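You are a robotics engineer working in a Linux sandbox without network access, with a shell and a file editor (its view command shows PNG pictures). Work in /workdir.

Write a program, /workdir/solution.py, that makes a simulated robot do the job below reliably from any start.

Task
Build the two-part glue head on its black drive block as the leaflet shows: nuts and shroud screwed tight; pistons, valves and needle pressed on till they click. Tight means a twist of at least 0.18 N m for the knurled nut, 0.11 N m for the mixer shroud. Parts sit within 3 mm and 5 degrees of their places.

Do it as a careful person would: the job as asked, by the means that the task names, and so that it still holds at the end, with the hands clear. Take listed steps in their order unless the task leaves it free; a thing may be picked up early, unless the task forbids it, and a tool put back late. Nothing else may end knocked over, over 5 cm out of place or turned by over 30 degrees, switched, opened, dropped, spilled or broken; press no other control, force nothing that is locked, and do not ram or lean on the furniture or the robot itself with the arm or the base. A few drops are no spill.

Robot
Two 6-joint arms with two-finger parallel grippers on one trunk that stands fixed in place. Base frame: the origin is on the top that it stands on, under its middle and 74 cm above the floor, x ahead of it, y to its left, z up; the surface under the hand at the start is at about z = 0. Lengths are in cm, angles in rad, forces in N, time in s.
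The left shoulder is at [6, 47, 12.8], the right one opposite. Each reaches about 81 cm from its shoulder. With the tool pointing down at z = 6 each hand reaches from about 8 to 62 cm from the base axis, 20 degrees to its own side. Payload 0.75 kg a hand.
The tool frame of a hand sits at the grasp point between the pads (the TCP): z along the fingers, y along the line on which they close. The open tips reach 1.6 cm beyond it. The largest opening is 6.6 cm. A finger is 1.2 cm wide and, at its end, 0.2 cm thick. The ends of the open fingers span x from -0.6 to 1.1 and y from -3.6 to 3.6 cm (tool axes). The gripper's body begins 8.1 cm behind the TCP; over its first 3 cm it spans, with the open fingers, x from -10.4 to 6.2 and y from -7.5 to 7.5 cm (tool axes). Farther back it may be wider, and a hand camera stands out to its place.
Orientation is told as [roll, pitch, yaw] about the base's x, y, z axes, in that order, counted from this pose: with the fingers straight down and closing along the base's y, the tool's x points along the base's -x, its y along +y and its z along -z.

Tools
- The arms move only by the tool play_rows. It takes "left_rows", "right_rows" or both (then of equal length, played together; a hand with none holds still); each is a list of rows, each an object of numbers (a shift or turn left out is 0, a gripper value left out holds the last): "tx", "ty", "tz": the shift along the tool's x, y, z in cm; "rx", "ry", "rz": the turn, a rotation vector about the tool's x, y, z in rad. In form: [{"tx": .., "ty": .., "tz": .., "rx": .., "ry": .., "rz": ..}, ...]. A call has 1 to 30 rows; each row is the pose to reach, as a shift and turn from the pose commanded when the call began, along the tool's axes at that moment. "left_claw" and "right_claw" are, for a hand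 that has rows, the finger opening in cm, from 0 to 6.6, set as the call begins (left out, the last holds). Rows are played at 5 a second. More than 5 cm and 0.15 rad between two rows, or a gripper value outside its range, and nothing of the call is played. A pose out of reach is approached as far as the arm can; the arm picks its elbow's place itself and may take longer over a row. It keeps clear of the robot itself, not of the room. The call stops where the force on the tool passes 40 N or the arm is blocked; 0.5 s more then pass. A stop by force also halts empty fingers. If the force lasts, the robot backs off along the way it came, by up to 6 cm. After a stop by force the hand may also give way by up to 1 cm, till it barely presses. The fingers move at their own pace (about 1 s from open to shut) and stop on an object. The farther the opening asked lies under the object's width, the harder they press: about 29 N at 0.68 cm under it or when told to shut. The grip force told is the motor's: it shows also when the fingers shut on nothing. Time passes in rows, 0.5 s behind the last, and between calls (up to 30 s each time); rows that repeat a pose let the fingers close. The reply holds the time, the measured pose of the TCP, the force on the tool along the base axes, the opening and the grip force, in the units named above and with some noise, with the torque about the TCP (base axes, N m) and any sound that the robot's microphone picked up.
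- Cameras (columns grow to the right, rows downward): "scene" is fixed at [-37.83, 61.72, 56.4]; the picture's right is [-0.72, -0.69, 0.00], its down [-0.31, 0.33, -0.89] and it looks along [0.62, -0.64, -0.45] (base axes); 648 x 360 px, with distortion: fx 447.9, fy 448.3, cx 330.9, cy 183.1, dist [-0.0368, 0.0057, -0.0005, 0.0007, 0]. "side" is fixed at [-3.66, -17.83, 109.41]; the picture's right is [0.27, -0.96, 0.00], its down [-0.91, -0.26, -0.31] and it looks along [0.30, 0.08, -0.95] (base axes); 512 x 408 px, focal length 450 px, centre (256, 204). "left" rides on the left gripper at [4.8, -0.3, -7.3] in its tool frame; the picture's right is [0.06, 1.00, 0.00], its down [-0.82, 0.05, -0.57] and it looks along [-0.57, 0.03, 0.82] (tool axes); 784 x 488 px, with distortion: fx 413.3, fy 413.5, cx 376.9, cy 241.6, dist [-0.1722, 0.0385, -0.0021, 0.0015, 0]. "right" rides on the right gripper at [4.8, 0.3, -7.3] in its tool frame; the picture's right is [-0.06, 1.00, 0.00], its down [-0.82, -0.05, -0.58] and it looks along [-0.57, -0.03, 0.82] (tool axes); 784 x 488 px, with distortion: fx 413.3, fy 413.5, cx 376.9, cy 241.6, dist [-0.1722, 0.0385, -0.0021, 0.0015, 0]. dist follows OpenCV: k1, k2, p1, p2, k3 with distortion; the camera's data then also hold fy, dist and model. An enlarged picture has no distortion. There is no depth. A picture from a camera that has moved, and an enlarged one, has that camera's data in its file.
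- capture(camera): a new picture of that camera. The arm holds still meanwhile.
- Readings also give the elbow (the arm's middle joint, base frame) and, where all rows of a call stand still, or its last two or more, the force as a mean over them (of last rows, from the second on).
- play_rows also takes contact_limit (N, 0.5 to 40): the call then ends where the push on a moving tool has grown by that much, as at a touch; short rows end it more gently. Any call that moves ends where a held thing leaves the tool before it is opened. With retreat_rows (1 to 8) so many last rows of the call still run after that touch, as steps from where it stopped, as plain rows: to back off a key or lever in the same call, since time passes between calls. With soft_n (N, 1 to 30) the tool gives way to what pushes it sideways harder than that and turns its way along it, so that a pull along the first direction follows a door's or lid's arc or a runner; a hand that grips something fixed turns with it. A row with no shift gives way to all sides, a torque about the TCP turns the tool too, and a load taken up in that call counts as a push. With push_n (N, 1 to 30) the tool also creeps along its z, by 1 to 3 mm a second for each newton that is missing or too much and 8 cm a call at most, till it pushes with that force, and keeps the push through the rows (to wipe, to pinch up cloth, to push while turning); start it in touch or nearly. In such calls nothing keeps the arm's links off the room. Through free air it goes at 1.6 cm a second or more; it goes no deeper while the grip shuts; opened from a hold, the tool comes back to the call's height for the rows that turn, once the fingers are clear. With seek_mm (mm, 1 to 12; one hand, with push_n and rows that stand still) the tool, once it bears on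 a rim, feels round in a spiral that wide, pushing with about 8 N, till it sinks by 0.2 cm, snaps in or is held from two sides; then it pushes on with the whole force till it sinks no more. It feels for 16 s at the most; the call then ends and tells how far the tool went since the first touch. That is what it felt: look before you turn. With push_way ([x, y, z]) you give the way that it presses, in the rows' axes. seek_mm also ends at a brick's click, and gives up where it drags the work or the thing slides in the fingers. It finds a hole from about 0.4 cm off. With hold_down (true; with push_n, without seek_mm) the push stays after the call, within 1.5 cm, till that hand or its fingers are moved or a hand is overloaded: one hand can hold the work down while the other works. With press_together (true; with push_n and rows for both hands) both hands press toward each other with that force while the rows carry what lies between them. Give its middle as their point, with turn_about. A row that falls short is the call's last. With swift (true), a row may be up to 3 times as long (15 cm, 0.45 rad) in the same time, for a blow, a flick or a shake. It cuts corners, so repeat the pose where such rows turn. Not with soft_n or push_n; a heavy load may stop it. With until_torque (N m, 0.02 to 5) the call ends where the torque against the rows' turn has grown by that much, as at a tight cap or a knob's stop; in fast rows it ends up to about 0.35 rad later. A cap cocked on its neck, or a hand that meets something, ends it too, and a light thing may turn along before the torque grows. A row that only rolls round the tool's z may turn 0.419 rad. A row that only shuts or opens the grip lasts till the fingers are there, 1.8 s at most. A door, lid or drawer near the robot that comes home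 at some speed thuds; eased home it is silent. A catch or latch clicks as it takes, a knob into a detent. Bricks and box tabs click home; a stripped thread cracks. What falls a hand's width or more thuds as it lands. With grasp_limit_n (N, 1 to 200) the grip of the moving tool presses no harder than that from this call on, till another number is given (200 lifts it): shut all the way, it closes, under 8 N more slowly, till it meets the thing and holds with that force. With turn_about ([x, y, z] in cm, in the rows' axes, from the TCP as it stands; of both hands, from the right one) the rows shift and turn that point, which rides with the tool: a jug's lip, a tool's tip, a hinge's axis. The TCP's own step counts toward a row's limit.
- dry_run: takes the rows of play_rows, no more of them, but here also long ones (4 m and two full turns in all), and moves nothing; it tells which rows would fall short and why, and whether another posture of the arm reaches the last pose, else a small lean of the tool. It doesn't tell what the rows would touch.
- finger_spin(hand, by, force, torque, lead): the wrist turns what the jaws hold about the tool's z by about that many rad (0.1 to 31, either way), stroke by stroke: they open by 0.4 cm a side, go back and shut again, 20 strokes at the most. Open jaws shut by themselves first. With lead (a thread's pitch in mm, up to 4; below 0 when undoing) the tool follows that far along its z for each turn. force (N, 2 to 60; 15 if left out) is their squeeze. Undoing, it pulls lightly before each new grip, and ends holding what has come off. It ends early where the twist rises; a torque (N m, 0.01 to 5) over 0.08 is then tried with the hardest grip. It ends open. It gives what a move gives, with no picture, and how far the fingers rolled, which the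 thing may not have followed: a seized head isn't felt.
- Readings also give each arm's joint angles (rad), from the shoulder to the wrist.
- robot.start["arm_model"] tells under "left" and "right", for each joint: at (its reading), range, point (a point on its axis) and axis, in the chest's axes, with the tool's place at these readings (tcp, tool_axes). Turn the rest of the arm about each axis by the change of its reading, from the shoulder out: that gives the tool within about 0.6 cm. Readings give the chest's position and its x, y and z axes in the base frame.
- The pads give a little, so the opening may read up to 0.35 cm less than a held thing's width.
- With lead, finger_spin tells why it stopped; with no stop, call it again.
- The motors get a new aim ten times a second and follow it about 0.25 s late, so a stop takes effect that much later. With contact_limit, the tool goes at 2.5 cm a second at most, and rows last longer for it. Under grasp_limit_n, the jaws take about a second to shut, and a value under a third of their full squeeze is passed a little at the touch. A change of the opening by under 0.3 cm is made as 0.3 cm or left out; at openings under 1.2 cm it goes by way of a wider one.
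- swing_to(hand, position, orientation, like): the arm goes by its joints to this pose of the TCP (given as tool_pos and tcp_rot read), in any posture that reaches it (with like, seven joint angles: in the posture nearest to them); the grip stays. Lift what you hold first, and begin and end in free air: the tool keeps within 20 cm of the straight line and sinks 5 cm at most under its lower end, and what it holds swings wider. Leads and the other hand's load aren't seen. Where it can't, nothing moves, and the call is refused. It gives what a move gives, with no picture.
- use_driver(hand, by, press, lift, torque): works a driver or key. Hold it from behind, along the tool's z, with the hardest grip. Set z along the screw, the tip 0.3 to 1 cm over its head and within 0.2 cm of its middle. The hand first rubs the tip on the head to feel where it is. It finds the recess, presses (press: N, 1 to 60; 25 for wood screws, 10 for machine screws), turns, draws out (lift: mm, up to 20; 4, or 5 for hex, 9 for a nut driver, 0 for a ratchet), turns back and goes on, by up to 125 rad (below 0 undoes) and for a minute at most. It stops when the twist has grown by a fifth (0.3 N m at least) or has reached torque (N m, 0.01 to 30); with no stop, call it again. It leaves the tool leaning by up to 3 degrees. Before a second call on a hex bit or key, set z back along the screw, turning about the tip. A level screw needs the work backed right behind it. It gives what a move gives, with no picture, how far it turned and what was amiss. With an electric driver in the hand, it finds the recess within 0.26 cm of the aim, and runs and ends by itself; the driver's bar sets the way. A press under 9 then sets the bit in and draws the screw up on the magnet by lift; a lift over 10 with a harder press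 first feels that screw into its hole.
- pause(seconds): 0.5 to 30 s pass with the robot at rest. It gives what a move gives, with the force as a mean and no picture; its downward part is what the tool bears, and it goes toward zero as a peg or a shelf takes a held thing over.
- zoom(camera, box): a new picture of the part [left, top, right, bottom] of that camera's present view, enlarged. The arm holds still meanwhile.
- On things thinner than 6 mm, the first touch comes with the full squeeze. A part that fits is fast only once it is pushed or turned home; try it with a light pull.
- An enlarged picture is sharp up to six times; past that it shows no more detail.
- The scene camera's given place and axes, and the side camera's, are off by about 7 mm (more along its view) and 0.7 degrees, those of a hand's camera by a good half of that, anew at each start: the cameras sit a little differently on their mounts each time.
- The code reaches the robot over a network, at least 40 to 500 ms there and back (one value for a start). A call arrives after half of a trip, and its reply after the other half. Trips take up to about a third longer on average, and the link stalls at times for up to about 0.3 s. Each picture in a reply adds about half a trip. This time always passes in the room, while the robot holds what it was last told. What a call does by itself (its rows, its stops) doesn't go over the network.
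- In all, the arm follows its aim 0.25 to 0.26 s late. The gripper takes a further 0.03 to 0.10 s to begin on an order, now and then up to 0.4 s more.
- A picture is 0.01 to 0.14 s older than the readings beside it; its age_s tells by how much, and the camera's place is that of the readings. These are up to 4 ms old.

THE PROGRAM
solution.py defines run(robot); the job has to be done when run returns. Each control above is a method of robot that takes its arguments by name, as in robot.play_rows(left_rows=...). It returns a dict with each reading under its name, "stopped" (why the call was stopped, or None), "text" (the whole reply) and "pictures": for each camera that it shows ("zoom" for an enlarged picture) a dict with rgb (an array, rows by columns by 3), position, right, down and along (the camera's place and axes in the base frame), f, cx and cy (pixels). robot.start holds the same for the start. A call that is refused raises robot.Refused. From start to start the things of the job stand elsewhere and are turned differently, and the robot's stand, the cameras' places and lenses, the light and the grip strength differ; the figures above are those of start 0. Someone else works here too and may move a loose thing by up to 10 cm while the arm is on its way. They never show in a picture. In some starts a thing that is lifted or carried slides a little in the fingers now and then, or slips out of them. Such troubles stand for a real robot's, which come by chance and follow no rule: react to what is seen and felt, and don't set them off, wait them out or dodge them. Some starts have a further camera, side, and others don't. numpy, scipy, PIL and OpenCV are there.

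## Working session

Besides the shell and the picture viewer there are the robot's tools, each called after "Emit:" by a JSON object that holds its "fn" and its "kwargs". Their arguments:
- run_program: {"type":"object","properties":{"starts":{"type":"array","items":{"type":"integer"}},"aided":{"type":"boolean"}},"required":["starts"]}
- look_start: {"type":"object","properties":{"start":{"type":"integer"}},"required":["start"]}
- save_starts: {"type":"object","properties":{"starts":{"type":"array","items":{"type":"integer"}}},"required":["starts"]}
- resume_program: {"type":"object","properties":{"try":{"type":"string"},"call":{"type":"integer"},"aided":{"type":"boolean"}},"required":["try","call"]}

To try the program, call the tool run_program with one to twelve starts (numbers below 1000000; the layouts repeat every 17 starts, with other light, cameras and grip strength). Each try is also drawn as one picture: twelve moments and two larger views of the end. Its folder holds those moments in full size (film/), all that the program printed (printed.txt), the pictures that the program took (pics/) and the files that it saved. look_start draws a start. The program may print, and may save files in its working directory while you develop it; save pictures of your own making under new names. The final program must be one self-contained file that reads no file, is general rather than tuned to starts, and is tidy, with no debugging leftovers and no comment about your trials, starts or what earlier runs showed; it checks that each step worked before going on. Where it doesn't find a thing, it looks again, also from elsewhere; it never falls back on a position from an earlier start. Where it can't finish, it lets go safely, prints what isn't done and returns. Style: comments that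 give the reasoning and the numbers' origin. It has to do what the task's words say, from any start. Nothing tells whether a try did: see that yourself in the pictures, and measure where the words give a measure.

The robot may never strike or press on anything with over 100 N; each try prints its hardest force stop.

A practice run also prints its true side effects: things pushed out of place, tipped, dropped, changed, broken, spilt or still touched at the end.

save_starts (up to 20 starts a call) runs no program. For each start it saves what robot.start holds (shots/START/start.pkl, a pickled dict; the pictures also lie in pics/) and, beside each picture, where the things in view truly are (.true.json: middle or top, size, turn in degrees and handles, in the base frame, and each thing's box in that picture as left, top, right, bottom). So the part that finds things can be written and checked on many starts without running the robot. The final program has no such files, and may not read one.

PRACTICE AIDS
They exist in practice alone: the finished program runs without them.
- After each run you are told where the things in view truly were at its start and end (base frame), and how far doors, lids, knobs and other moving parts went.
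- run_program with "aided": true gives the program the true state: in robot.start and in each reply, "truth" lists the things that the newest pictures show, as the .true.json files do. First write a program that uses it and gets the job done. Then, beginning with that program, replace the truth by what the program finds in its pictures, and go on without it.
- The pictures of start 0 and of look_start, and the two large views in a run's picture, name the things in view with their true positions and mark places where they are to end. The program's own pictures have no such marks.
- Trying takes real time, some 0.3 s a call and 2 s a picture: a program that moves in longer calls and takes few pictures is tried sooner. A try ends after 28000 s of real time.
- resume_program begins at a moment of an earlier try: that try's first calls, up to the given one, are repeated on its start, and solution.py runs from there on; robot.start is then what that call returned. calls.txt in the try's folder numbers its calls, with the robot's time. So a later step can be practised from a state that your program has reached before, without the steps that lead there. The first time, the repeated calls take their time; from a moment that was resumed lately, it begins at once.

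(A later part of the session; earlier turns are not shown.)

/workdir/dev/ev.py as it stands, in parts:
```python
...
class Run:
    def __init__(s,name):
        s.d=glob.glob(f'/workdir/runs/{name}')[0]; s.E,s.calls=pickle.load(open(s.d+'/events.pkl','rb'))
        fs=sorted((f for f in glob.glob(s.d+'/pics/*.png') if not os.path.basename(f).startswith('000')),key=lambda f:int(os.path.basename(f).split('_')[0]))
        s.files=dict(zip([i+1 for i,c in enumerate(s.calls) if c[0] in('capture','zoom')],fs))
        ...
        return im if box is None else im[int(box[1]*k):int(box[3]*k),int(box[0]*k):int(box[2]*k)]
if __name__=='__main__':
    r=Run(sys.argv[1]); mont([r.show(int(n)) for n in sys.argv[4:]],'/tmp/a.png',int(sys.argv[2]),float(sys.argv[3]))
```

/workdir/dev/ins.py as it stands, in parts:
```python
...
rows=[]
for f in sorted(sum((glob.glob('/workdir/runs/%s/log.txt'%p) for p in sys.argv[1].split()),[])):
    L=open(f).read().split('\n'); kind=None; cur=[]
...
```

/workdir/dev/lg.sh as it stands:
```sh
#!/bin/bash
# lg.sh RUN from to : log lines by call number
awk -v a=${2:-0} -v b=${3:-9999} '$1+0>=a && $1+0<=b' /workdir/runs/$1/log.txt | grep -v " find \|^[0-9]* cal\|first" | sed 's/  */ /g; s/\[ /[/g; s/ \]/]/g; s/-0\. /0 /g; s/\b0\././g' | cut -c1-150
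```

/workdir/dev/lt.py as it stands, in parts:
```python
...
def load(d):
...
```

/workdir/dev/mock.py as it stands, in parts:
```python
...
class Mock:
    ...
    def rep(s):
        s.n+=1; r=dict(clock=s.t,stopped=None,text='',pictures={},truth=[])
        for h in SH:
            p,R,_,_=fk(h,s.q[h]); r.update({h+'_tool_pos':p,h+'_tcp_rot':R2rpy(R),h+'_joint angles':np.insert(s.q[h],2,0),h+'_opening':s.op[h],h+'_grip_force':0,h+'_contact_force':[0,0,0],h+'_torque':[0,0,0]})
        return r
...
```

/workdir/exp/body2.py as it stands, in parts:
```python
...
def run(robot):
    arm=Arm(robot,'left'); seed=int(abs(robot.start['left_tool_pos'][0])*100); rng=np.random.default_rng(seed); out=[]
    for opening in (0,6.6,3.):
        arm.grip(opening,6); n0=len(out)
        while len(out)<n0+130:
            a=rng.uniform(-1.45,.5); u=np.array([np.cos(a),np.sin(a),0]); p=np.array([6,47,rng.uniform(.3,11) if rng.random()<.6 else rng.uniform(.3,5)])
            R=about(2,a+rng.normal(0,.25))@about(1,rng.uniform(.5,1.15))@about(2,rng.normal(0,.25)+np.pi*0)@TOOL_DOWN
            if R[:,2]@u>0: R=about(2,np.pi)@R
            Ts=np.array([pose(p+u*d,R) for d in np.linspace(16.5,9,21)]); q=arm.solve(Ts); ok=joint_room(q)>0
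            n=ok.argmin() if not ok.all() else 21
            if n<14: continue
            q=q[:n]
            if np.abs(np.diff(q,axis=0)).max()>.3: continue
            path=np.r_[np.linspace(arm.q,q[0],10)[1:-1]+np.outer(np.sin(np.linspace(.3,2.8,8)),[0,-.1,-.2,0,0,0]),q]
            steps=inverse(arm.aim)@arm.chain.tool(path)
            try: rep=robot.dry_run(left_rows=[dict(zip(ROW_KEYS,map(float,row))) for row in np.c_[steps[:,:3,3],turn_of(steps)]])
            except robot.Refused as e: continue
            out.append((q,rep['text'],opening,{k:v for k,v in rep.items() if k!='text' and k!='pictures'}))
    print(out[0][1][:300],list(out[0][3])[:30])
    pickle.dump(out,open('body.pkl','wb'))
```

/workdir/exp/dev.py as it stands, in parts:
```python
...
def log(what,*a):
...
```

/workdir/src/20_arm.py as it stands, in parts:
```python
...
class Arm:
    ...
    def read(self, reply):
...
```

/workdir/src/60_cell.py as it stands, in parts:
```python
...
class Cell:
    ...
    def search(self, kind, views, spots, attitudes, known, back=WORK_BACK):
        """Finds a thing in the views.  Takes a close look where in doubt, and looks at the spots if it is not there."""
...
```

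Emit:
{"fn": "run_program", "kwargs": {"starts": [92,93,94,95,96,97,98,99,100,101,102,103], "aided": true}}

```text
start 92: the program ran to its end; ended at 1089 s after 530 calls; force stops 0; side effects: none; picture: runs/041_start92/film.png
truly, at the start (base frame, cm): resin barrel middle [27.4, 24.4, 2.5], turned -67.0 degrees; hardener barrel middle [42.4, -27.3, 2.5], turned 55.0 degrees; manifold middle [25.8, 12.2, 3.0], turned 104.0 degrees; mixer tube middle [22.7, -11.6, 3.4], turned -126.0 degrees; large piston middle [21.3, 35.4, 0.9], turned -171.0 degrees; small piston middle [10.9, 11.8, 0.9], turned -35.0 degrees; knurled nut middle [6.1, 26.6, 1.1], turned 77.0 degrees; check valve middle [28.2, 0.5, 0.7], turned 102.0 degrees; knurled nut middle [35.9, -24.9, 1.1], turned -14.0 degrees; check valve middle [22.6, -38.5, 0.7], turned 124.0 degrees; mixer shroud middle [23.1, -28.1, 1.4], turned 170.0 degrees; dosing needle middle [7.2, -31.1, 0.6], turned 61.0 degrees; peg board middle [30.0, -19.5, 0.9], turned -90.0 degrees; leaflet middle [50.4, 1.3, 13.3], turned -96.0 degrees
truly, at the end (base frame, cm): resin barrel middle [19.5, 4.1, 5.9], turned -72.0 degrees; hardener barrel middle [19.5, -0.1, 5.9], turned 158.0 degrees; manifold middle [19.5, 2.0, 10.9], turned -90.0 degrees; mixer tube middle [19.5, 2.0, 16.4], turned -136.0 degrees; small piston middle [19.5, -0.1, 5.5], turned -23.0 degrees; knurled nut middle [19.5, 8.4, 11.5], turned 9.0 degrees; check valve middle [19.5, 4.9, 10.7], turned -108.0 degrees; knurled nut middle [19.5, -4.4, 11.5], turned -14.0 degrees; check valve middle [19.5, -0.9, 10.7], turned -112.0 degrees; mixer shroud middle [19.5, 2.0, 15.0], turned -14.0 degrees; dosing needle middle [19.5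, 2.0, 20.3], turned -5.0 degrees; push fitting middle [52.1, -40.3, 1.8], turned -94.0 degrees; push fitting middle [52.1, -45.3, 1.8], turned -89.0 degrees; push fitting middle [52.1, -50.4, 1.8], turned -92.0 degrees; peg board middle [30.0, -19.5, 0.9], turned -90.0 degrees; spare fitting bin middle [54.0, -45.0, 3.5], turned -88.0 degrees
done 12 calls 530 cpu 67 359:it slipped out of the finger

start 93: the program ran to its end; ended at 1256 s after 789 calls; force stops 0; side effects: none; picture: runs/041_start93/film.png
truly, at the start (base frame, cm): resin barrel middle [8.0, 22.5, 2.5], turned 108.0 degrees; hardener barrel middle [41.8, -33.3, 2.5], turned -11.0 degrees; manifold middle [29.3, 12.9, 3.0], turned -76.0 degrees; mixer tube middle [27.0, -37.4, 3.4], turned -107.0 degrees; large piston middle [20.2, 31.1, 0.9], turned 106.0 degrees; small piston middle [23.2, -17.7, 0.9], turned -170.0 degrees; knurled nut middle [3.9, 7.4, 1.1], turned 32.0 degrees; check valve middle [39.1, 12.0, 0.7], turned -170.0 degrees; knurled nut middle [14.9, -6.1, 1.1], turned -142.0 degrees; check valve middle [39.2, -2.3, 0.7], turned -111.0 degrees; mixer shroud middle [40.0, 3.0, 1.4], turned -165.0 degrees; dosing needle middle [5.8, -8.1, 0.6], turned 16.0 degrees; peg board middle [35.0, -24.5, 0.9], turned -90.0 degrees; leaflet middle [56.8, 4.0, 13.3], turned -86.0 degrees; push fitting middle [60.8, -44.8, 1.8], turned -85.0 degrees; push fitting middle [57.1, -50.3, 1.8], turned -89.0 degrees
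truly, at the end (base frame, cm): resin barrel middle [24.5, -0.9, 5.9], turned -154.0 degrees; hardener barrel middle [24.5, -5.1, 5.9], turned 9.0 degrees; manifold middle [24.5, -3.0, 10.9], turned -90.0 degrees; mixer tube middle [24.5, -3.0, 16.4], turned -63.0 degrees; large piston middle [24.5, -0.9, 5.5], turned 83.0 degrees; small piston middle [24.5, -5.1, 5.5], turned -148.0 degrees; knurled nut middle [24.5, 3.4, 11.5], turned -13.0 degrees; check valve middle [24.5, -5.9, 10.7], turned -40.0 degrees; knurled nut middle [24.5, -9.4, 11.5], turned 101.0 degrees; check valve middle [24.5, 0.0, 10.7], turned 123.0 degrees; mixer shroud middle [24.5, -3.0, 15.0], turned -33.0 degrees; dosing needle middle [24.5, -3.0, 20.3], turned 5.0 degrees; peg board middle [35.0, -24.5, 0.9], turned -90.0 degrees; push fitting middle [57.1, -45.3, 1.8], turned -94.0 degrees; push fitting middle [57.1, -50.3, 1.8], turned -89.0 degrees; push fitting middle [57.1, -55.4, 1.8], turned -92.0 degrees
done 12 calls 789 cpu 107 138:it is not where it was|371:it is not on its seat|390:it is not seen in the finger|394:it is not seen in the finger|403:it is not seen in the finger|413:it is not seen in the finger|417:it is not seen in the finger|426:it is not seen in the finger|428:it is not where it was|486:it did not go in|497:it did not go in|506:it did not go in|510:it has slid too far in the f|519:it has slid too far in

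start 94: the program ran to its end; ended at 1098 s after 579 calls; force stops 0; side effects: none; picture: runs/041_start94/film.png
truly, at the start (base frame, cm): resin barrel middle [4.5, 24.7, 2.5], turned -27.0 degrees; hardener barrel middle [29.7, 0.7, 2.5], turned 169.0 degrees; manifold middle [31.3, 11.9, 3.0], turned 73.0 degrees; mixer tube middle [16.3, -26.8, 3.4], turned 67.0 degrees; large piston middle [18.6, 25.9, 0.9], turned -33.0 degrees; small piston middle [11.5, -7.6, 0.9], turned -11.0 degrees; knurled nut middle [24.9, 24.3, 1.1], turned -56.0 degrees; check valve middle [14.9, -19.2, 0.7], turned 30.0 degrees; knurled nut middle [23.3, -18.8, 1.1], turned 132.0 degrees; check valve middle [2.0, -27.2, 0.7], turned -143.0 degrees; mixer shroud middle [22.5, -9.4, 1.7], turned -20.0 degrees; dosing needle middle [23.0, -23.3, 0.6], turned 155.0 degrees; peg board middle [30.0, -19.5, 0.9], turned -90.0 degrees; leaflet middle [50.2, -6.1, 13.3], turned -94.0 degrees; push fitting middle [52.1, -40.3, 1.8], turned -94.0 degrees; push fitting middle [52.1, -45.3, 1.8], turned -89.0 degrees
truly, at the end (base frame, cm): resin barrel middle [19.5, 4.1, 5.9], turned -101.0 degrees; hardener barrel middle [19.4, -0.1, 5.9], turned -4.0 degrees; manifold middle [19.5, 2.0, 10.9], turned -90.0 degrees; mixer tube middle [19.5, 2.0, 16.4], turned -28.0 degrees; large piston middle [19.5, 4.1, 5.5], turned -63.0 degrees; knurled nut middle [19.5, 8.4, 11.5], turned -102.0 degrees; check valve middle [19.5, 4.9, 10.7], turned -77.0 degrees; knurled nut middle [19.5, -4.4, 11.5], turned 122.0 degrees; check valve middle [19.5, -0.9, 10.7], turned 87.0 degrees; mixer shroud middle [19.5, 2.0, 15.0], turned -23.0 degrees; dosing needle middle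 [19.5, 2.0, 20.3], turned -19.0 degrees; push fitting middle [52.1, -40.3, 1.8], turned -94.0 degrees; push fitting middle [52.1, -45.3, 1.8], turned -89.0 degrees; push fitting middle [52.1, -50.4, 1.8], turned -92.0 degrees; peg board middle [30.0, -19.5, 0.9], turned -90.0 degrees; spare fitting bin middle [54.0, -45.0, 3.5], turned -88.0 degrees
done 12 calls 579 cpu 72 67:it is not where it was

start 95: the program ran to its end; ended at 904 s after 516 calls; force stops 0; side effects: none; picture: runs/041_start95/film.png
truly, at the start (base frame, cm): resin barrel middle [33.8, 16.4, 2.5], turned -102.0 degrees; hardener barrel middle [38.9, 0.7, 2.5], turned -47.0 degrees; manifold middle [27.2, 38.7, 3.0], turned 29.0 degrees; mixer tube middle [24.6, -5.2, 3.4], turned -172.0 degrees; large piston middle [22.6, 29.0, 0.9], turned -36.0 degrees; small piston middle [9.4, 0.1, 0.9], turned 145.0 degrees; knurled nut middle [6.7, 31.7, 1.1], turned 18.0 degrees; check valve middle [19.7, -13.3, 0.7], turned 169.0 degrees; knurled nut middle [14.3, -28.0, 1.1], turned 56.0 degrees; check valve middle [38.8, 7.4, 0.7], turned -124.0 degrees; mixer shroud middle [43.1, -17.1, 1.4], turned -107.0 degrees; dosing needle middle [26.1, -18.3, 0.6], turned -105.0 degrees; leaflet middle [55.3, 17.2, 13.3], turned -95.0 degrees; parts box middle [61.7, 48.4, 2.3], turned -87.0 degrees; parts box middle [62.1, 59.8, 2.3], turned -90.0 degrees; push fitting middle [57.1, -45.4, 1.8], turned -92.0 degrees
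truly, at the end (base frame, cm): resin barrel middle [24.5, 9.1, 5.9], turned -130.0 degrees; hardener barrel middle [24.5, 4.9, 5.9], turned 171.0 degrees; manifold middle [24.5, 7.0, 10.9], turned -90.0 degrees; mixer tube middle [24.5, 7.0, 16.4], turned 55.0 degrees; large piston middle [24.5, 9.1, 5.5], turned -46.0 degrees; small piston middle [24.5, 4.9, 5.5], turned 38.0 degrees; knurled nut middle [24.5, 13.4, 11.5], turned -22.0 degrees; check valve middle [24.5, 4.1, 10.7], turned 33.0 degrees; knurled nut middle [24.5, 0.6, 11.5], turned 43.0 degrees; check valve middle [24.5, 9.9, 10.7], turned -65.0 degrees; mixer shroud middle [24.5, 7.0, 15.0], turned -75.0 degrees; dosing needle middle [24.5, 7.1, 20.3], turned -45.0 degrees; push fitting middle [57.1, -40.3, 1.8], turned -89.0 degrees; push fitting middle [57.1, -45.4, 1.8], turned -92.0 degrees; push fitting middle [57.1, -35.3, 1.8], turned -94.0 degrees; peg board middle [35.0, -14.5, 0.9], turned -90.0 degrees
done 12 calls 516 cpu 69

start 96: the program ran to its end; ended at 1060 s after 543 calls; force stops 0; side effects: none; picture: runs/041_start96/film.png
truly, at the start (base frame, cm): resin barrel middle [28.1, 11.3, 2.5], turned -82.0 degrees; hardener barrel middle [29.6, -35.8, 2.5], turned -70.0 degrees; manifold middle [17.4, 29.8, 3.0], turned 147.0 degrees; mixer tube middle [36.3, -16.2, 4.2], turned 81.0 degrees; large piston middle [11.8, 19.8, 0.9], turned 21.0 degrees; small piston middle [32.2, 6.5, 0.9], turned 9.0 degrees; knurled nut middle [9.8, -8.2, 1.1], turned 39.0 degrees; check valve middle [12.8, 8.5, 0.7], turned -34.0 degrees; knurled nut middle [18.9, -45.4, 1.1], turned 92.0 degrees; check valve middle [21.6, -20.0, 0.7], turned -89.0 degrees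; mixer shroud middle [23.0, -16.6, 1.4], turned -97.0 degrees; dosing needle middle [14.7, -25.6, 0.6], turned 32.0 degrees; peg board middle [34.9, -14.5, 0.9], turned -96.0 degrees; leaflet middle [50.3, -8.9, 13.3], turned -91.0 degrees; parts box middle [57.1, 49.8, 2.3], turned -90.0 degrees; parts box middle [56.7, 38.3, 2.3], turned -87.0 degrees
truly, at the end (base frame, cm): resin barrel middle [19.5, -0.9, 5.9], turned -49.0 degrees; hardener barrel middle [19.5, -5.1, 5.9], turned -25.0 degrees; manifold middle [19.5, -3.0, 10.9], turned -90.0 degrees; mixer tube middle [19.5, -3.0, 16.4], turned 104.0 degrees; large piston middle [19.5, -0.9, 5.5], turned 11.0 degrees; small piston middle [19.5, -5.1, 5.5], turned 83.0 degrees; knurled nut middle [19.5, 3.4, 11.5], turned 75.0 degrees; check valve middle [19.5, -0.1, 10.7], turned 115.0 degrees; knurled nut middle [19.5, -9.4, 11.5], turned 106.0 degrees; check valve middle [19.5, -5.9, 10.7], turned 140.0 degrees; mixer shroud middle [19.5, -3.0, 15.0], turned -119.0 degrees; dosing needle middle [19.5, -3.0, 20.3], turned -7.0 degrees; push fitting middle [52.1, -45.3, 1.8], turned -94.0 degrees; push fitting middle [52.1, -50.3, 1.8], turned -89.0 degrees; spare fitting bin middle [54.0, -50.0, 3.5], turned -88.0 degrees; push fitting middle [52.1, -55.4, 1.8], turned -92.0 degrees
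done 12 calls 543 cpu 75

start 97: the program ran to its end; ended at 1080 s after 573 calls; force stops 0; side effects: none; picture: runs/041_start97/film.png
truly, at the start (base frame, cm): resin barrel middle [33.2, 22.5, 2.5], turned -103.0 degrees; hardener barrel middle [0.1, -22.1, 2.5], turned 147.0 degrees; manifold middle [24.5, 27.6, 3.0], turned -98.0 degrees; mixer tube middle [35.5, 5.6, 3.4], turned 52.0 degrees; large piston middle [35.4, 15.2, 0.9], turned 18.0 degrees; small piston middle [10.5, -8.8, 0.9], turned -90.0 degrees; knurled nut middle [14.9, 17.5, 1.1], turned 117.0 degrees; check valve middle [31.7, -6.2, 0.7], turned -122.0 degrees; knurled nut middle [7.6, -13.3, 1.1], turned -65.0 degrees; check valve middle [11.8, -22.9, 0.7], turned -151.0 degrees; mixer shroud middle [22.1, -35.3, 1.4], turned -85.0 degrees; dosing needle middle [16.3, -15.3, 0.6], turned -31.0 degrees; leaflet middle [50.0, 14.3, 13.3], turned -89.0 degrees; peg board middle [30.0, -19.5, 0.9], turned -90.0 degrees; parts box middle [56.7, 43.3, 2.3], turned -87.0 degrees; parts box middle [57.1, 54.8, 2.3], turned -90.0 degrees
truly, at the end (base frame, cm): resin barrel middle [19.5, 4.1, 5.9], turned -132.0 degrees; hardener barrel middle [19.5, -0.1, 5.9], turned 82.0 degrees; manifold middle [19.5, 2.0, 10.9], turned -90.0 degrees; mixer tube middle [19.5, 2.0, 16.4], turned 76.0 degrees; large piston middle [19.5, 4.1, 5.5], turned -8.0 degrees; small piston middle [19.5, -0.1, 5.5], turned -74.0 degrees; knurled nut middle [19.5, 8.4, 11.5], turned 38.0 degrees; check valve middle [19.5, 4.9, 10.7], turned -86.0 degrees; knurled nut middle [19.5, -4.4, 11.5], turned -75.0 degrees; check valve middle [19.5, -0.9, 10.7], turned 72.0 degrees; mixer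 shroud middle [19.5, 2.0, 15.0], turned -29.0 degrees; dosing needle middle [19.5, 2.0, 20.3], turned -27.0 degrees; push fitting middle [52.1, -40.3, 1.8], turned -94.0 degrees; push fitting middle [52.1, -45.3, 1.8], turned -89.0 degrees; push fitting middle [52.1, -50.4, 1.8], turned -92.0 degrees; spare fitting bin middle [54.0, -45.0, 3.5], turned -88.0 degrees
done 12 calls 573 cpu 65

start 98: the program ran to its end; ended at 1472 s after 813 calls; force stops 0; side effects: none; picture: runs/041_start98/film.png
truly, at the start (base frame, cm): resin barrel middle [35.0, 8.5, 2.5], turned -143.0 degrees; hardener barrel middle [26.3, -18.5, 2.5], turned -72.0 degrees; manifold middle [29.3, 36.3, 3.0], turned 86.0 degrees; mixer tube middle [14.3, -16.2, 3.4], turned -161.0 degrees; large piston middle [44.7, 20.9, 0.9], turned -40.0 degrees; small piston middle [7.9, -28.5, 0.9], turned 98.0 degrees; knurled nut middle [8.3, 20.6, 1.1], turned 169.0 degrees; check valve middle [22.5, 8.2, 0.7], turned 43.0 degrees; knurled nut middle [34.8, -6.2, 1.1], turned 26.0 degrees; check valve middle [9.2, -14.9, 0.7], turned -68.0 degrees; mixer shroud middle [19.4, -36.3, 1.4], turned -85.0 degrees; dosing needle middle [39.4, -0.7, 0.6], turned 95.0 degrees; peg board middle [35.0, -24.5, 0.9], turned -90.0 degrees; leaflet middle [56.2, -8.7, 13.3], turned -96.0 degrees
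truly, at the end (base frame, cm): resin barrel middle [24.5, -0.9, 5.9], turned -161.0 degrees; hardener barrel middle [24.5, -5.1, 5.9], turned -62.0 degrees; manifold middle [24.5, -3.0, 10.9], turned -90.0 degrees; mixer tube middle [24.5, -3.0, 16.4], turned -96.0 degrees; small piston middle [24.5, -5.1, 5.5], turned 133.0 degrees; knurled nut middle [24.5, 3.4, 11.5], turned 157.0 degrees; check valve middle [24.5, -0.1, 10.7], turned 169.0 degrees; knurled nut middle [24.5, -9.4, 11.5], turned 24.0 degrees; check valve middle [24.5, -5.9, 10.7], turned 112.0 degrees; mixer shroud middle [24.5, -3.0, 15.0], turned -56.0 degrees; dosing needle middle [24.5, -3.0, 20.3], turned -16.0 degrees; peg board middle [35.0, -24.5, 0.9], turned -90.0 degrees; push fitting middle [57.1, -45.3, 1.8], turned -94.0 degrees; push fitting middle [57.1, -50.3, 1.8], turned -89.0 degrees; push fitting middle [57.1, -55.4, 1.8], turned -92.0 degrees; spare fitting bin middle [59.0, -50.0, 3.5], turned -88.0 degrees
done 12 calls 813 cpu 103 400:it did not click|402:it is not on its seat|406:no hand can take it|410:no hand can take it|420:it is not where it was|424:no hand can take it|438:it is not seen in the finger|442:it is not seen in the finger|451:it is not seen in the finger|472:it is not seen in the finger|476:it is not seen in the finger|484:it is not seen in the finger|494:it is not seen in the finger|512:it is not on its se

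start 99: the program ran to its end; ended at 1040 s after 572 calls; force stops 0; side effects: none; picture: runs/041_start99/film.png
truly, at the start (base frame, cm): resin barrel middle [1.4, 13.4, 2.5], turned 157.0 degrees; hardener barrel middle [0.6, -20.3, 2.5], turned 143.0 degrees; manifold middle [23.8, 0.1, 3.0], turned 133.0 degrees; mixer tube middle [28.9, -14.0, 3.4], turned -21.0 degrees; large piston middle [9.3, 27.9, 0.9], turned -46.0 degrees; small piston middle [5.2, 5.8, 0.9], turned -114.0 degrees; knurled nut middle [19.9, 18.4, 1.1], turned 147.0 degrees; check valve middle [2.8, -30.9, 0.7], turned 124.0 degrees; knurled nut middle [40.5, -37.4, 1.1], turned 87.0 degrees; check valve middle [32.3, -31.3, 0.7], turned -84.0 degrees; mixer shroud middle [20.8, -17.6, 1.4], turned -77.0 degrees; dosing needle middle [6.0, -7.0, 0.6], turned -30.0 degrees; leaflet middle [45.4, 2.6, 13.3], turned -98.0 degrees; peg board middle [25.0, -29.5, 0.9], turned -90.0 degrees; parts box middle [51.7, 33.3, 2.3], turned -87.0 degrees; push fitting middle [47.1, -50.3, 1.8], turned -94.0 degrees
truly, at the end (base frame, cm): resin barrel middle [14.4, -5.9, 5.9], turned 148.0 degrees; hardener barrel middle [14.5, -10.1, 5.9], turned 61.0 degrees; manifold middle [14.5, -8.0, 10.9], turned -90.0 degrees; mixer tube middle [14.5, -8.0, 16.4], turned -54.0 degrees; large piston middle [14.5, -5.9, 5.5], turned 1.0 degrees; small piston middle [14.5, -10.1, 5.5], turned -126.0 degrees; knurled nut middle [14.5, -1.6, 11.5], turned 167.0 degrees; check valve middle [14.5, -5.1, 10.7], turned 81.0 degrees; knurled nut middle [14.5, -14.4, 11.5], turned 156.0 degrees; check valve middle [14.5, -10.9, 10.7], turned 86.0 degrees; mixer shroud middle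 [14.5, -8.0, 15.0], turned -15.0 degrees; dosing needle middle [14.5, -8.0, 20.3], turned 95.0 degrees; peg board middle [25.0, -29.5, 0.9], turned -90.0 degrees; push fitting middle [47.1, -50.3, 1.8], turned -94.0 degrees; push fitting middle [47.1, -55.3, 1.8], turned -89.0 degrees; parts box middle [52.1, 44.8, 2.3], turned -90.0 degrees
done 12 calls 572 cpu 76 314:the hand was stopped on its |315:it slipped out of the finger

start 100: the program ran to its end; ended at 993 s after 536 calls; force stops 0; side effects: none; picture: runs/041_start100/film.png
truly, at the start (base frame, cm): resin barrel middle [31.5, 15.0, 2.5], turned -67.0 degrees; hardener barrel middle [35.9, -6.5, 2.5], turned 169.0 degrees; manifold middle [15.2, 6.6, 3.0], turned -97.0 degrees; mixer tube middle [41.6, -17.1, 3.4], turned 142.0 degrees; large piston middle [35.2, 20.4, 0.9], turned -178.0 degrees; small piston middle [37.8, 5.6, 0.9], turned -81.0 degrees; knurled nut middle [11.4, 27.7, 1.1], turned 133.0 degrees; check valve middle [18.2, -6.1, 0.7], turned 45.0 degrees; knurled nut middle [27.4, -17.5, 1.1], turned -42.0 degrees; check valve middle [36.9, -11.7, 0.7], turned -106.0 degrees; mixer shroud middle [26.5, -27.1, 1.4], turned 34.0 degrees; dosing needle middle [20.1, -16.3, 0.6], turned 137.0 degrees; leaflet middle [53.4, 7.7, 13.3], turned -85.0 degrees; peg board middle [35.0, -24.5, 0.9], turned -90.0 degrees
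truly, at the end (base frame, cm): resin barrel middle [24.5, -0.9, 5.9], turned -90.0 degrees; hardener barrel middle [24.5, -5.1, 5.9], turned 170.0 degrees; manifold middle [24.5, -3.0, 10.9], turned -90.0 degrees; mixer tube middle [24.5, -3.0, 16.4], turned 167.0 degrees; large piston middle [24.5, -0.9, 5.5], turned 147.0 degrees; small piston middle [24.5, -5.1, 5.5], turned -104.0 degrees; knurled nut middle [24.5, 3.4, 11.5], turned 96.0 degrees; check valve middle [24.5, -0.1, 10.7], turned 129.0 degrees; knurled nut middle [24.5, -9.4, 11.5], turned 49.0 degrees; check valve middle [24.5, -5.9, 10.7], turned 91.0 degrees; mixer shroud middle [24.5, -3.0, 15.0], turned -50.0 degrees; dosing needle middle [24.5, -3.0, 20.3], turned -20.0 degrees; peg board middle [35.0, -24.5, 0.9], turned -90.0 degrees; push fitting middle [57.1, -45.3, 1.8], turned -94.0 degrees; push fitting middle [57.1, -50.3, 1.8], turned -89.0 degrees; push fitting middle [57.1, -55.4, 1.8], turned -92.0 degrees
done 12 calls 536 cpu 83 249:it slipped out of the finger

start 101: the program ran to its end; ended at 1112 s after 572 calls; force stops 0; side effects: none; picture: runs/041_start101/film.png
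truly, at the start (base frame, cm): resin barrel middle [39.1, -10.0, 2.5], turned 65.0 degrees; hardener barrel middle [16.3, -31.6, 2.5], turned 179.0 degrees; manifold middle [3.6, 24.2, 3.0], turned -79.0 degrees; mixer tube middle [15.0, -21.3, 3.4], turned -110.0 degrees; large piston middle [6.5, -8.2, 0.9], turned -104.0 degrees; small piston middle [21.5, -38.0, 0.9], turned -94.0 degrees; knurled nut middle [30.9, 27.7, 1.1], turned 118.0 degrees; check valve middle [34.2, -2.5, 0.7], turned 32.0 degrees; knurled nut middle [28.1, -38.7, 1.1], turned -95.0 degrees; check valve middle [32.8, -11.5, 0.7], turned -156.0 degrees; mixer shroud middle [46.6, -26.5, 1.4], turned 8.0 degrees; dosing needle middle [36.7, -18.2, 0.8], turned -78.0 degrees; peg board middle [32.8, -22.9, 0.9], turned -90.0 degrees; leaflet middle [54.9, -1.1, 13.3], turned -85.0 degrees; push fitting middle [57.1, -45.3, 1.8], turned -94.0 degrees
truly, at the end (base frame, cm): resin barrel middle [24.5, -0.9, 5.9], turned 86.0 degrees; hardener barrel middle [24.5, -5.1, 5.9], turned -133.0 degrees; manifold middle [24.5, -3.0, 10.9], turned -90.0 degrees; mixer tube middle [24.5, -3.0, 16.4], turned -120.0 degrees; large piston middle [24.5, -0.9, 5.5], turned -91.0 degrees; small piston middle [24.5, -5.1, 5.5], turned -94.0 degrees; knurled nut middle [24.5, 3.4, 11.5], turned 65.0 degrees; check valve middle [24.5, -0.1, 10.7], turned 33.0 degrees; knurled nut middle [24.5, -9.4, 11.5], turned -70.0 degrees; check valve middle [24.5, -5.9, 10.7], turned 25.0 degrees; mixer shroud middle [24.5, -3.0, 15.0], turned -169.0 degrees; dosing needle middle [24.5, -3.0, 20.3], turned 37.0 degrees; peg board middle [32.8, -22.9, 0.9], turned -90.0 degrees; push fitting middle [57.1, -45.3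, 1.8], turned -94.0 degrees; push fitting middle [57.1, -50.3, 1.8], turned -89.0 degrees; push fitting middle [57.1, -55.4, 1.8], turned -92.0 degrees
done 12 calls 572 cpu 72 425:it is not where it was|546:it is not where it was

start 102: the program ran to its end; ended at 1210 s after 584 calls; force stops 0; side effects: none; picture: runs/041_start102/film.png
truly, at the start (base frame, cm): resin barrel middle [3.7, 22.8, 2.5], turned 87.0 degrees; hardener barrel middle [39.4, -3.7, 2.5], turned 37.0 degrees; manifold middle [31.8, 17.0, 3.0], turned -30.0 degrees; mixer tube middle [20.6, -0.2, 4.2], turned 5.0 degrees; large piston middle [32.2, -3.3, 0.9], turned -14.0 degrees; small piston middle [40.1, -13.2, 0.9], turned 108.0 degrees; knurled nut middle [32.6, 25.5, 1.1], turned 178.0 degrees; check valve middle [12.2, -10.3, 0.7], turned -27.0 degrees; knurled nut middle [36.8, -38.8, 1.1], turned 77.0 degrees; check valve middle [41.3, 3.7, 0.7], turned -66.0 degrees; mixer shroud middle [12.1, -18.7, 1.4], turned -157.0 degrees; dosing needle middle [32.4, -23.1, 1.4], turned 67.0 degrees; leaflet middle [55.3, 2.9, 13.3], turned -90.0 degrees; peg board middle [30.2, -23.2, 0.9], turned -69.0 degrees; parts box middle [61.7, 38.4, 2.3], turned -87.0 degrees; push fitting middle [57.1, -45.3, 1.8], turned -94.0 degrees
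truly, at the end (base frame, cm): resin barrel middle [24.5, -0.9, 5.9], turned 133.0 degrees; hardener barrel middle [24.5, -5.1, 5.9], turned 56.0 degrees; manifold middle [24.5, -3.0, 10.9], turned -90.0 degrees; mixer tube middle [24.5, -3.1, 16.4], turned 80.0 degrees; large piston middle [24.5, -0.9, 5.5], turned 3.0 degrees; small piston middle [24.5, -5.1, 5.5], turned 131.0 degrees; knurled nut middle [24.5, 3.4, 11.5], turned 137.0 degrees; check valve middle [24.5, -5.9, 10.7], turned 86.0 degrees; knurled nut middle [24.5, -9.4, 11.5], turned 116.0 degrees; check valve middle [24.5, -0.1, 10.7], turned -72.0 degrees; mixer shroud middle [24.5, -3.0, 15.0], turned -31.0 degrees; dosing needle middle [24.5, -3.1, 20.3], turned -7.0 degrees; peg board middle [30.2, -23.2, 0.9], turned -69.0 degrees; push fitting middle [57.1, -45.3, 1.8], turned -94.0 degrees; push fitting middle [57.1, -50.3, 1.8], turned -89.0 degrees; push fitting middle [57.1, -55.4, 1.8], turned -92.0 degrees
done 12 calls 584 cpu 75 82:it is not where it was|366:it did not go home

start 103: the program ran to its end; ended at 1121 s after 560 calls; force stops 0; side effects: none; picture: runs/041_start103/film.png
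truly, at the start (base frame, cm): resin barrel middle [24.3, 27.1, 2.5], turned 97.0 degrees; hardener barrel middle [27.6, -9.9, 2.5], turned -47.0 degrees; manifold middle [36.1, 24.6, 3.0], turned -119.0 degrees; mixer tube middle [16.4, 0.7, 3.4], turned 49.0 degrees; large piston middle [37.3, 3.2, 0.9], turned 49.0 degrees; small piston middle [21.5, -24.3, 0.9], turned -148.0 degrees; knurled nut middle [13.5, 18.4, 1.1], turned 78.0 degrees; check valve middle [37.5, -28.0, 0.7], turned -54.0 degrees; knurled nut middle [13.3, -29.0, 1.1], turned -14.0 degrees; check valve middle [9.0, 2.0, 0.7], turned 77.0 degrees; mixer shroud middle [21.8, -13.3, 1.4], turned 55.0 degrees; dosing needle middle [39.3, 9.0, 0.6], turned -179.0 degrees; push fitting middle [57.1, -45.4, 1.8], turned -92.0 degrees; push fitting middle [57.1, -40.3, 1.8], turned -89.0 degrees; leaflet middle [54.3, 7.5, 13.3], turned -94.0 degrees; push fitting middle [57.1, -35.3, 1.8], turned -94.0 degrees
truly, at the end (base frame, cm): resin barrel middle [24.5, 9.1, 5.9], turned 86.0 degrees; hardener barrel middle [24.5, 4.9, 5.9], turned 178.0 degrees; manifold middle [24.5, 7.0, 10.9], turned -90.0 degrees; mixer tube middle [24.5, 7.0, 16.4], turned 17.0 degrees; large piston middle [24.5, 9.1, 5.5], turned 38.0 degrees; small piston middle [24.5, 4.9, 5.5], turned -138.0 degrees; knurled nut middle [24.5, 13.4, 11.5], turned -2.0 degrees; check valve middle [24.5, 4.1, 10.7], turned -105.0 degrees; knurled nut middle [24.5, 0.6, 11.5], turned -47.0 degrees; check valve middle [24.5, 9.9, 10.7], turned -100.0 degrees; mixer shroud middle [24.5, 7.0, 15.0], turned 2.0 degrees; dosing needle middle [24.5, 7.0, 20.3], turned 25.0 degrees; push fitting middle [57.1, -40.3, 1.8], turned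 -89.0 degrees; push fitting middle [57.1, -45.4, 1.8], turned -92.0 degrees; push fitting middle [57.1, -35.3, 1.8], turned -94.0 degrees; peg board middle [35.0, -14.5, 0.9], turned -90.0 degrees
done 12 calls 560 cpu 80
```

```bash
cd /workdir; dev/lg.sh 041_start93 345 560 | grep -v "anchor\|gripped\|entry" | cut -c1-105 | head -62
```

```text
345 PLAN check valve [23.5 30. 1.4] left lean 0 cost 1.1 (.3 .8) seat
347 before q .63 a 58 [. .06 .05] [. . .] err [-.07 -.05 -.05] tilt 0/0 
356 in hand q .70 a 73 [-.05 -.02 .03] [-.3 .2 -.] err [-.01 -.05 -.1] tilt 1/1 
362 down [.03 -.01 .9] [-.3 .] B -9 1.36 
363 shove [.01 .26 .58] [.6 .3] B 7 1.38 
364 press 9 [.01 .26 .57] [.6 .3] B 9 1.38 
365 press 12 [. .25 .49] [.8 .3] B 14 1.38 
366 press 15 [.01 .26 .22] [1.2 .4] B 19 1.38 
371 seated q .11 a 36 [-.04 .07 -.24] [-1.1 -.6 .] err [.15 -.6 -.44] tilt 1/48 c .09
371 TROUBLE Lost('it is not on its seat')
375 seated q .50 a 38 [-.04 .1 -1.02] [-2.7 -.9 .] err [.14 -.54 -1.23] tilt 3/48 c .18
375 PLAN check valve [24.21 .21 9.98] right lean 0 cost 3.0 (1.7 .8) seat
378 before q .40 a 36 [-.1 .02 .] [0 0 .] err [.1 -.68 -1.22] tilt 0/48 
388 in hand q .28 a 67 [-.78 -.08 .89] [.1 .1 .] err [.1 -.05 -2.09] tilt 0/44 
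390 in hand q .29 a 57 [-.5 .03 .48] [.3 -13.2 .] err [-.11 -.11 -1.64] tilt 13/44 
390 TROUBLE Trouble('it is not seen in the fingers')
392 in hand q .29 a 66 [-.88 -.06 .81] [-.1 .3 .] err [.01 .05 -1.99] tilt 0/44 
394 in hand q .30 a 67 [-.81 -.03 .96] [.5 -.7 .] err [.05 .01 -2.1] tilt 1/44 
394 TROUBLE Trouble('it is not seen in the fingers')
403 TROUBLE Trouble('it is not seen in the fingers')
403 PLAN check valve [24.11 .23 9.98] right lean 0 cost 3.7 (2.0 1.2) seat
405 before q .37 a 39 [.1 -.07 -.] [0 0 -.] err [-.2 -.75 -1.22] tilt 0/54 
411 in hand q .20 a 72 [-.24 . .06] [1.1 -.9 .] err [-.13 -.52 -1.44] tilt 1/54 
413 in hand q .25 a 69 [-.53 -.06 -.38] [0 -.7 .] err [-.02 -.25 -.96] tilt 1/54 
413 TROUBLE Trouble('it is not seen in the fingers')
415 in hand q .29 a 67 [-.63 -.03 .2] [.1 -.8 .] err [-.06 -.2 -1.56] tilt 1/54 
417 in hand q .29 a 68 [-.67 -.04 .29] [.1 -.5 .] err [-.07 -.09 -1.63] tilt 0/54 
417 TROUBLE Trouble('it is not seen in the fingers')
426 TROUBLE Trouble('it is not seen in the fingers')
426 PLAN check valve [24.21 .16 9.98] right lean 0 cost 3.2 (1.8 1.0) seat
428 before q .30 a 39 [.04 .09 -.01] [. 0 .] err [-.26 -.65 -1.13] tilt 0/65 
428 TROUBLE Lost('it is not where it was')
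432 seated q .42 a 38 [-.06 .05 -.73] [-1.9 -1. -.] err [-.39 -.6 -.83] tilt 2/65 c .00
436 PLAN check valve [38.84 -2.01 .63] left lean -93 * cost 20.8 (2.5 1.3) ('lay', array([32.6, 12.]))
439 before q .74 a 51 [-.01 .02 .1] [0 1. 2.4] err [-.1 -.04 .04] tilt 89/88 
447 in hand q .69 a 70 [.17 -.03 -.04] [-.5 0 1.4] err [-.11 .03 .04] tilt 87/86 
457 PLAN check valve [34. 12. .73] left lean 45 cost 10.8 (3.3 .3) ('stand', array([23.5, 30.]))
459 before q .65 a 66 [.01 .35 -.06] [. -1.3 2.4] err [-.15 .03 -.13] tilt 86/88 
467 in hand q .68 a 68 [-.01 -.01 -.13] [-.3 -2.1 -.3] err [-.06 -.17 .01] tilt 2/2 
473 PLAN check valve [23.5 30. 1.4] left lean 0 cost 2.0 (.7 1.3) seat
475 before q .61 a 57 [-.07 .09 .05] [. . .] err [-.14 -.12 -.05] tilt 0/0 
483 in hand q .66 a 75 [-.03 -.01 -.02] [-.6 .1 -.] err [-.03 .07 -.1] tilt 0/0 
485 down [-.33 -1.09 1.9] [-2.7 -.7] B 7 1.38 
486 shove [-.55 -.6 1.99] [-1.3 -.1] B 9 1.39 
486 TROUBLE Trouble('it did not go in')
490 in hand q .49 a 63 [.1 .05 -.02] [-.5 -10.4 -.] err [-.09 .02 -.42] tilt 10/20 
496 down [-.06 -.89 1.94] [-2. -.5] B 17 1.38 
497 shove [-.3 -.58 1.66] [-.9 .] B 11 1.39 
497 TROUBLE Trouble('it did not go in')
501 in hand q .66 a 44 [.26 . -.3] [.1 -7.6 .] err [-.14 -.25 -.45] tilt 8/25 
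505 down [. -.53 2.15] [-2.1 -.2] B 21 1.36 
506 shove [-.27 .28 1.36] [1.1 .7] B 11 1.26 
506 TROUBLE Trouble('it did not go in')
510 in hand q .64 a 48 [.2 -.02 -1.11] [. -.1 .] err [-.06 -.17 -.2] tilt 0/9 
510 TROUBLE Trouble('it has slid too far in the fingers')
519 TROUBLE Trouble('it has slid too far in the fingers')
519 PLAN check valve [23.43 30.09 1.45] left lean 0 cost 2.1 (.8 1.3) seat
521 before q .08 a 56 [-.24 .4 -.] [. . .] err [.43 -2.02 .65] tilt 0/88 
521 TROUBLE Lost('it is not where it was')
525 PLAN check valve [22.89 32.5 .74] left lean 90 cost 19.7 (2.0 1.1) ('lay', array([22.1, 30.]))
527 before q .71 a 61 [.03 .19 .09] [. .4 -5.3] err [-.07 -.05 .04] tilt 88/88 
534 in hand q .62 a 72 [-.08 -.01 .07] [. -.5 -.4] err [-.17 -.02 .1] tilt 88/88 
```

```bash
cd /workdir; dev/lg.sh 041_start98 368 540 | grep -v "anchor\|gripped" | cut -c1-105 | head -62
```

```text
370 in hand q .70 a 78 [-.06 0 .04] [-.2 -.2 -.] err [.03 .01 -.11] tilt 1/1 
373 entry [.01 .02 1.11] [1. .1] B 1 1.38 
374 entry [.05 -.09 .9] [.7 .2] B -1 1.38 
375 down [.07 -.09 .94] [-.2 .] B -9 1.38 
376 shove [.05 .18 .72] [.4 .3] B 5 1.38 
377 press 9 [.03 .19 .64] [.5 .3] B 9 1.38 
378 press 12 [.05 .18 .56] [.8 .4] B 14 1.38 
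379 press 15 [.05 .16 .49] [.7 .4] B 16 1.38 
384 seated q .58 a 43 [0 .18 .6] [-7.4 -.4 .] err [-.01 .06 -.01] tilt 7/11 c .91
392 push 7 [-.01 .01 -.28] [.1 -.] B 6 .0 
393 push 10 [-.02 .04 -.29] [.1 -.] B 10 .0 
394 push 13 [-.02 .05 -.31] [0 .] B 15 .0 
395 push 16 [-.07 .1 -.32] [.2 .1] B 20 .0 
396 push 19 [-.07 .11 -.34] [.2 .1] B 22 .0 
397 push 22 [-.06 .13 -.34] [.4 .2] B 26 .0 
398 push 25 [-.05 .14 -.36] [.4 .2] B 30 .0 
400 TROUBLE Trouble('it did not click')
402 seated q .27 a 34 [-.03 .14 -.67] [-2.7 -.4 .] err [.17 -.49 -.87] tilt 3/56 c .24
402 TROUBLE Lost('it is not on its seat')
406 seated q .53 a 32 [-.01 -.01 -1.61] [.3 -.2 -.] err [.2 -.72 -1.81] tilt 0/56 c .11
406 PLAN check valve [24.78 .1 9.39] left lean 0 cost inf (inf inf) ('stand', array([24.78, .1]))
406 TROUBLE Lost('no hand can take it')
410 seated q .55 a 33 [-.01 -.02 -1.52] [.7 -.2 .] err [.19 -.73 -1.72] tilt 1/56 c .05
410 PLAN check valve [24.78 .1 9.48] left lean 0 cost inf (inf inf) ('stand', array([24.78, .1]))
410 TROUBLE Lost('no hand can take it')
414 seated q .49 a 39 [-.04 .07 -.88] [-1.6 -.7 -.] err [.15 -.59 -1.08] tilt 2/56 c .12
418 PLAN check valve [24.28 1.82 11.79] left lean 0 cost 6.8 (5.1 1.2) seat
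420 before q .34 a 36 [.2 .16 .01] [. . -.] err [-.1 1.19 .6] tilt 0/56 
420 TROUBLE Lost('it is not where it was')
424 seated q .54 a 34 [-.01 -.02 -1.61] [.8 -.3 .] err [.19 -.74 -1.81] tilt 1/56 c .06
424 PLAN check valve [24.78 .1 9.39] left lean 0 cost inf (inf inf) ('stand', array([24.78, .1]))
424 TROUBLE Lost('no hand can take it')
428 seated q .56 a 35 [-.04 .06 -1.12] [-1.4 -.7 .] err [.15 -.6 -1.32] tilt 2/56 c .28
428 PLAN check valve [24.78 .1 9.88] left lean 0 cost 4.2 (2.6 1.1) seat
430 before q .45 a 34 [-.06 .17 -.01] [. . .] err [.14 -.52 -1.33] tilt 0/56 
436 in hand q .28 a 71 [.08 -.01 .13] [0 -1.9 .] err [-.01 -.41 -1.67] tilt 2/54 
438 in hand q .27 a 71 [.06 0 .15] [.1 -1.8 .] err [.07 -.35 -1.61] tilt 2/53 
438 TROUBLE Trouble('it is not seen in the fingers')
440 in hand q .27 a 71 [.08 -.01 .13] [. -1.8 .] err [.09 -.41 -1.59] tilt 2/54 
442 in hand q .27 a 71 [.08 -.01 .13] [.1 -1.8 .] err [. -.36 -1.59] tilt 2/54 
442 TROUBLE Trouble('it is not seen in the fingers')
451 TROUBLE Trouble('it is not seen in the fingers')
451 PLAN check valve [24.72 .27 9.87] left lean 0 cost 5.0 (2.9 1.6) seat
453 before q .52 a 33 [.03 .18 -.] [. . .] err [.07 -.34 -1.43] tilt 0/54 
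470 in hand q .29 a 68 [-.59 .02 .78] [.1 -2.2 .] err [.05 .75 -2.24] tilt 2/48 
472 in hand q .24 a 75 [.26 .03 -.02] [-.1 -1.4 .] err [.03 -.02 -1.43] tilt 2/48 
472 TROUBLE Trouble('it is not seen in the fingers')
474 in hand q .23 a 75 [.29 .03 -.06] [.3 -1.3 .] err [.05 -.12 -1.36] tilt 1/48 
476 in hand q .24 a 75 [.27 .03 -.03] [-.3 -1.3 -.] err [.04 -.03 -1.37] tilt 1/48 
476 TROUBLE Trouble('it is not seen in the fingers')
484 TROUBLE Trouble('it is not seen in the fingers')
484 PLAN check valve [24.75 .46 9.87] right lean 0 cost 4.7 (3.0 1.2) seat
487 before q .35 a 31 [-.05 -.21 -.] [. 0 -.] err [.13 -.55 -1.33] tilt 0/51 
492 in hand q .31 a 68 [-.47 -.03 .59] [-.6 .8 .] err [.02 -.04 -2.04] tilt 1/45 
494 in hand q .32 a 39 [-.24 .03 .15] [. -17.7 .] err [-.05 .01 -1.56] tilt 18/45 
494 TROUBLE Trouble('it is not seen in the fingers')
496 in hand q .32 a 68 [-.48 -.03 .61] [-.7 .5 -.] err [.02 -.1 -2.12] tilt 1/45 
498 in hand q .33 a 68 [-.49 -.03 .62] [-.9 .7 .] err [.04 -.05 -2.1] tilt 1/45 
503 entry [.07 .1 1.19] [.4 -.2] B -9 1.26 
504 entry [-.05 -.07 1.2] [-.1 -.1] B -7 1.26 
505 down [-.05 .04 .61] [.1 -.] B 0 1.26 
506 press 9 [-.28 -.24 -.69] [-1.4 .8] B -1 1.26 
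```

```bash
cd /workdir; cat > dev/valve.py <<'E'
"""valve insertions: radial drift by stage: valve.py PAT [kind]"""
import glob,sys,re,numpy as np,pickle
np.set_printoptions(precision=2,suppress=True,linewidth=200)
KIND=sys.argv[2] if len(sys.argv)>2 else 'valve'
rows=[]
for f in sorted(sum((glob.glob('/workdir/runs/%s/log.txt'%p) for p in sys.argv[1].split()),[])):
    L=open(f).read().split('\n'); kind=None; cur=[]; C=None
    for i,l in enumerate(L):
        if ' PLAN ' in l: kind=l.split('PLAN ')[1].split(' [')[0]; side='left' if ' left ' in l else 'right'; lean=int(re.search(r'lean (-?\d+)',l)[1])
        m=re.match(r'(\d+)\s+(entry|down|shove|press \d+) \[(.*?)\].*B (-?\d+) ([\d.]+)( CLICK)?',l)
        if m: cur.append((m[2],np.array(m[3].split(),float),int(m[4]),bool(m[6]),int(m[1])))
        elif cur and '!' not in l:
            if KIND in kind:
                if C is None: C=pickle.load(open(f.replace('log.txt','events.pkl'),'rb'))[1]
                r=C[cur[0][4]-1][2]; p=np.array(r[side+'_tool_pos']); out=p[:2]-[6,47 if side=='left' else -47]; R=np.linalg.norm(out); out/=R
                yaw=r[side+'_tcp_rot'][2]; closing=abs(np.dot([-np.sin(yaw),np.cos(yaw)],out))
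                nxt=[x for x in L[i:i+40] if 'TROUBLE' in x or 'DONE' in x or 'push' in x or 'PLAN' in x][:1] or ['']
                res='click' if cur[-1][3] else 'push' if 'push' in nxt[0] else nxt[0].split("'")[-2] if "'" in nxt[0] else '?'
                rows.append(dict(run=f.split('/')[-2],n=cur[0][4],R=R,lean=lean,closing=closing,res=res,st=[(c[0],c[1][:2]@out,np.cross(np.r_[out,0],np.r_[c[1][:2],0])[2],c[1][2],c[2]) for c in cur]))
            cur=[]
if __name__=='__main__':
  from collections import Counter
  print(Counter(r['res'] for r in rows))
  for name,sel in (('shove w/o touch',lambda r:any(b[0]=='shove' and a[4]<3 for a,b in zip(r['st'],r['st'][1:]))),('shove touch',lambda r:any(b[0]=='shove' and a[4]>=3 for a,b in zip(r['st'],r['st'][1:]))),('no shove',lambda r:not any(s[0]=='shove' for s in r['st']))):
    S=[r for r in rows if sel(r)]; print(name,Counter(r['res'][:14] for r in S))
  for lo,hi in((0,42),(42,48),(48,52),(52,70)):
    for cl in(0,1):
        S=[r for r in rows if lo<=r['R']<hi and (r['closing']>.7)==cl and r['res']!='it did not go in']
        if not S: continue
        first=[(a,b) for r in S for a,b in [next(((a,b) for a,b in zip(r['st'],r['st'][1:]) if b[0][:2] in('sh','pr')),(None,None))] if a]
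        d=np.array([[b[1]-a[1],b[2]-a[2],b[3]-a[3],a[1],a[3]] for a,b in first])
        print(lo,hi,'closing radial' if cl else 'closing across',len(S),dict(Counter(r['res'][:12] for r in S)),'first press drad,dtan,dz,rad0,z0',d.mean(0),d.std(0))
E
python3 dev/valve.py '03[1-9]_* 04*' | cut -c1-230
```

```text
Counter({'click': 168, 'it did not go in': 14, 'push': 10, 'it did not go home': 2, 'it is not on its seat': 2, '?': 1, 'it did not click': 1})
shove w/o touch Counter({'click': 39, 'it did not go ': 3, 'push': 2, '?': 1, 'it did not cli': 1, 'it is not on i': 1})
shove touch Counter({'click': 18, 'it did not go ': 12, 'push': 1})
no shove Counter({'click': 111, 'push': 7, 'it did not go ': 1, 'it is not on i': 1})
0 42 closing across 32 {'click': 32} first press drad,dtan,dz,rad0,z0 [-0.03  0.   -0.28  0.02  0.87] [0.05 0.03 0.1  0.05 0.14]
42 48 closing across 79 {'click': 75, 'push': 3, 'it did not g': 1} first press drad,dtan,dz,rad0,z0 [-0.04 -0.   -0.3   0.02  0.85] [0.07 0.04 0.1  0.05 0.12]
48 52 closing across 61 {'?': 1, 'click': 51, 'it did not c': 1, 'push': 5, 'it did not g': 1, 'it is not on': 2} first press drad,dtan,dz,rad0,z0 [-0.05  0.01 -0.34  0.02  0.9 ] [0.07 0.03 0.21 0.05 0.15]
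52 70 closing across 12 {'push': 2, 'click': 10} first press drad,dtan,dz,rad0,z0 [-0.06 -0.01 -0.45  0.01  0.89] [0.05 0.02 0.1  0.04 0.1 ]
```

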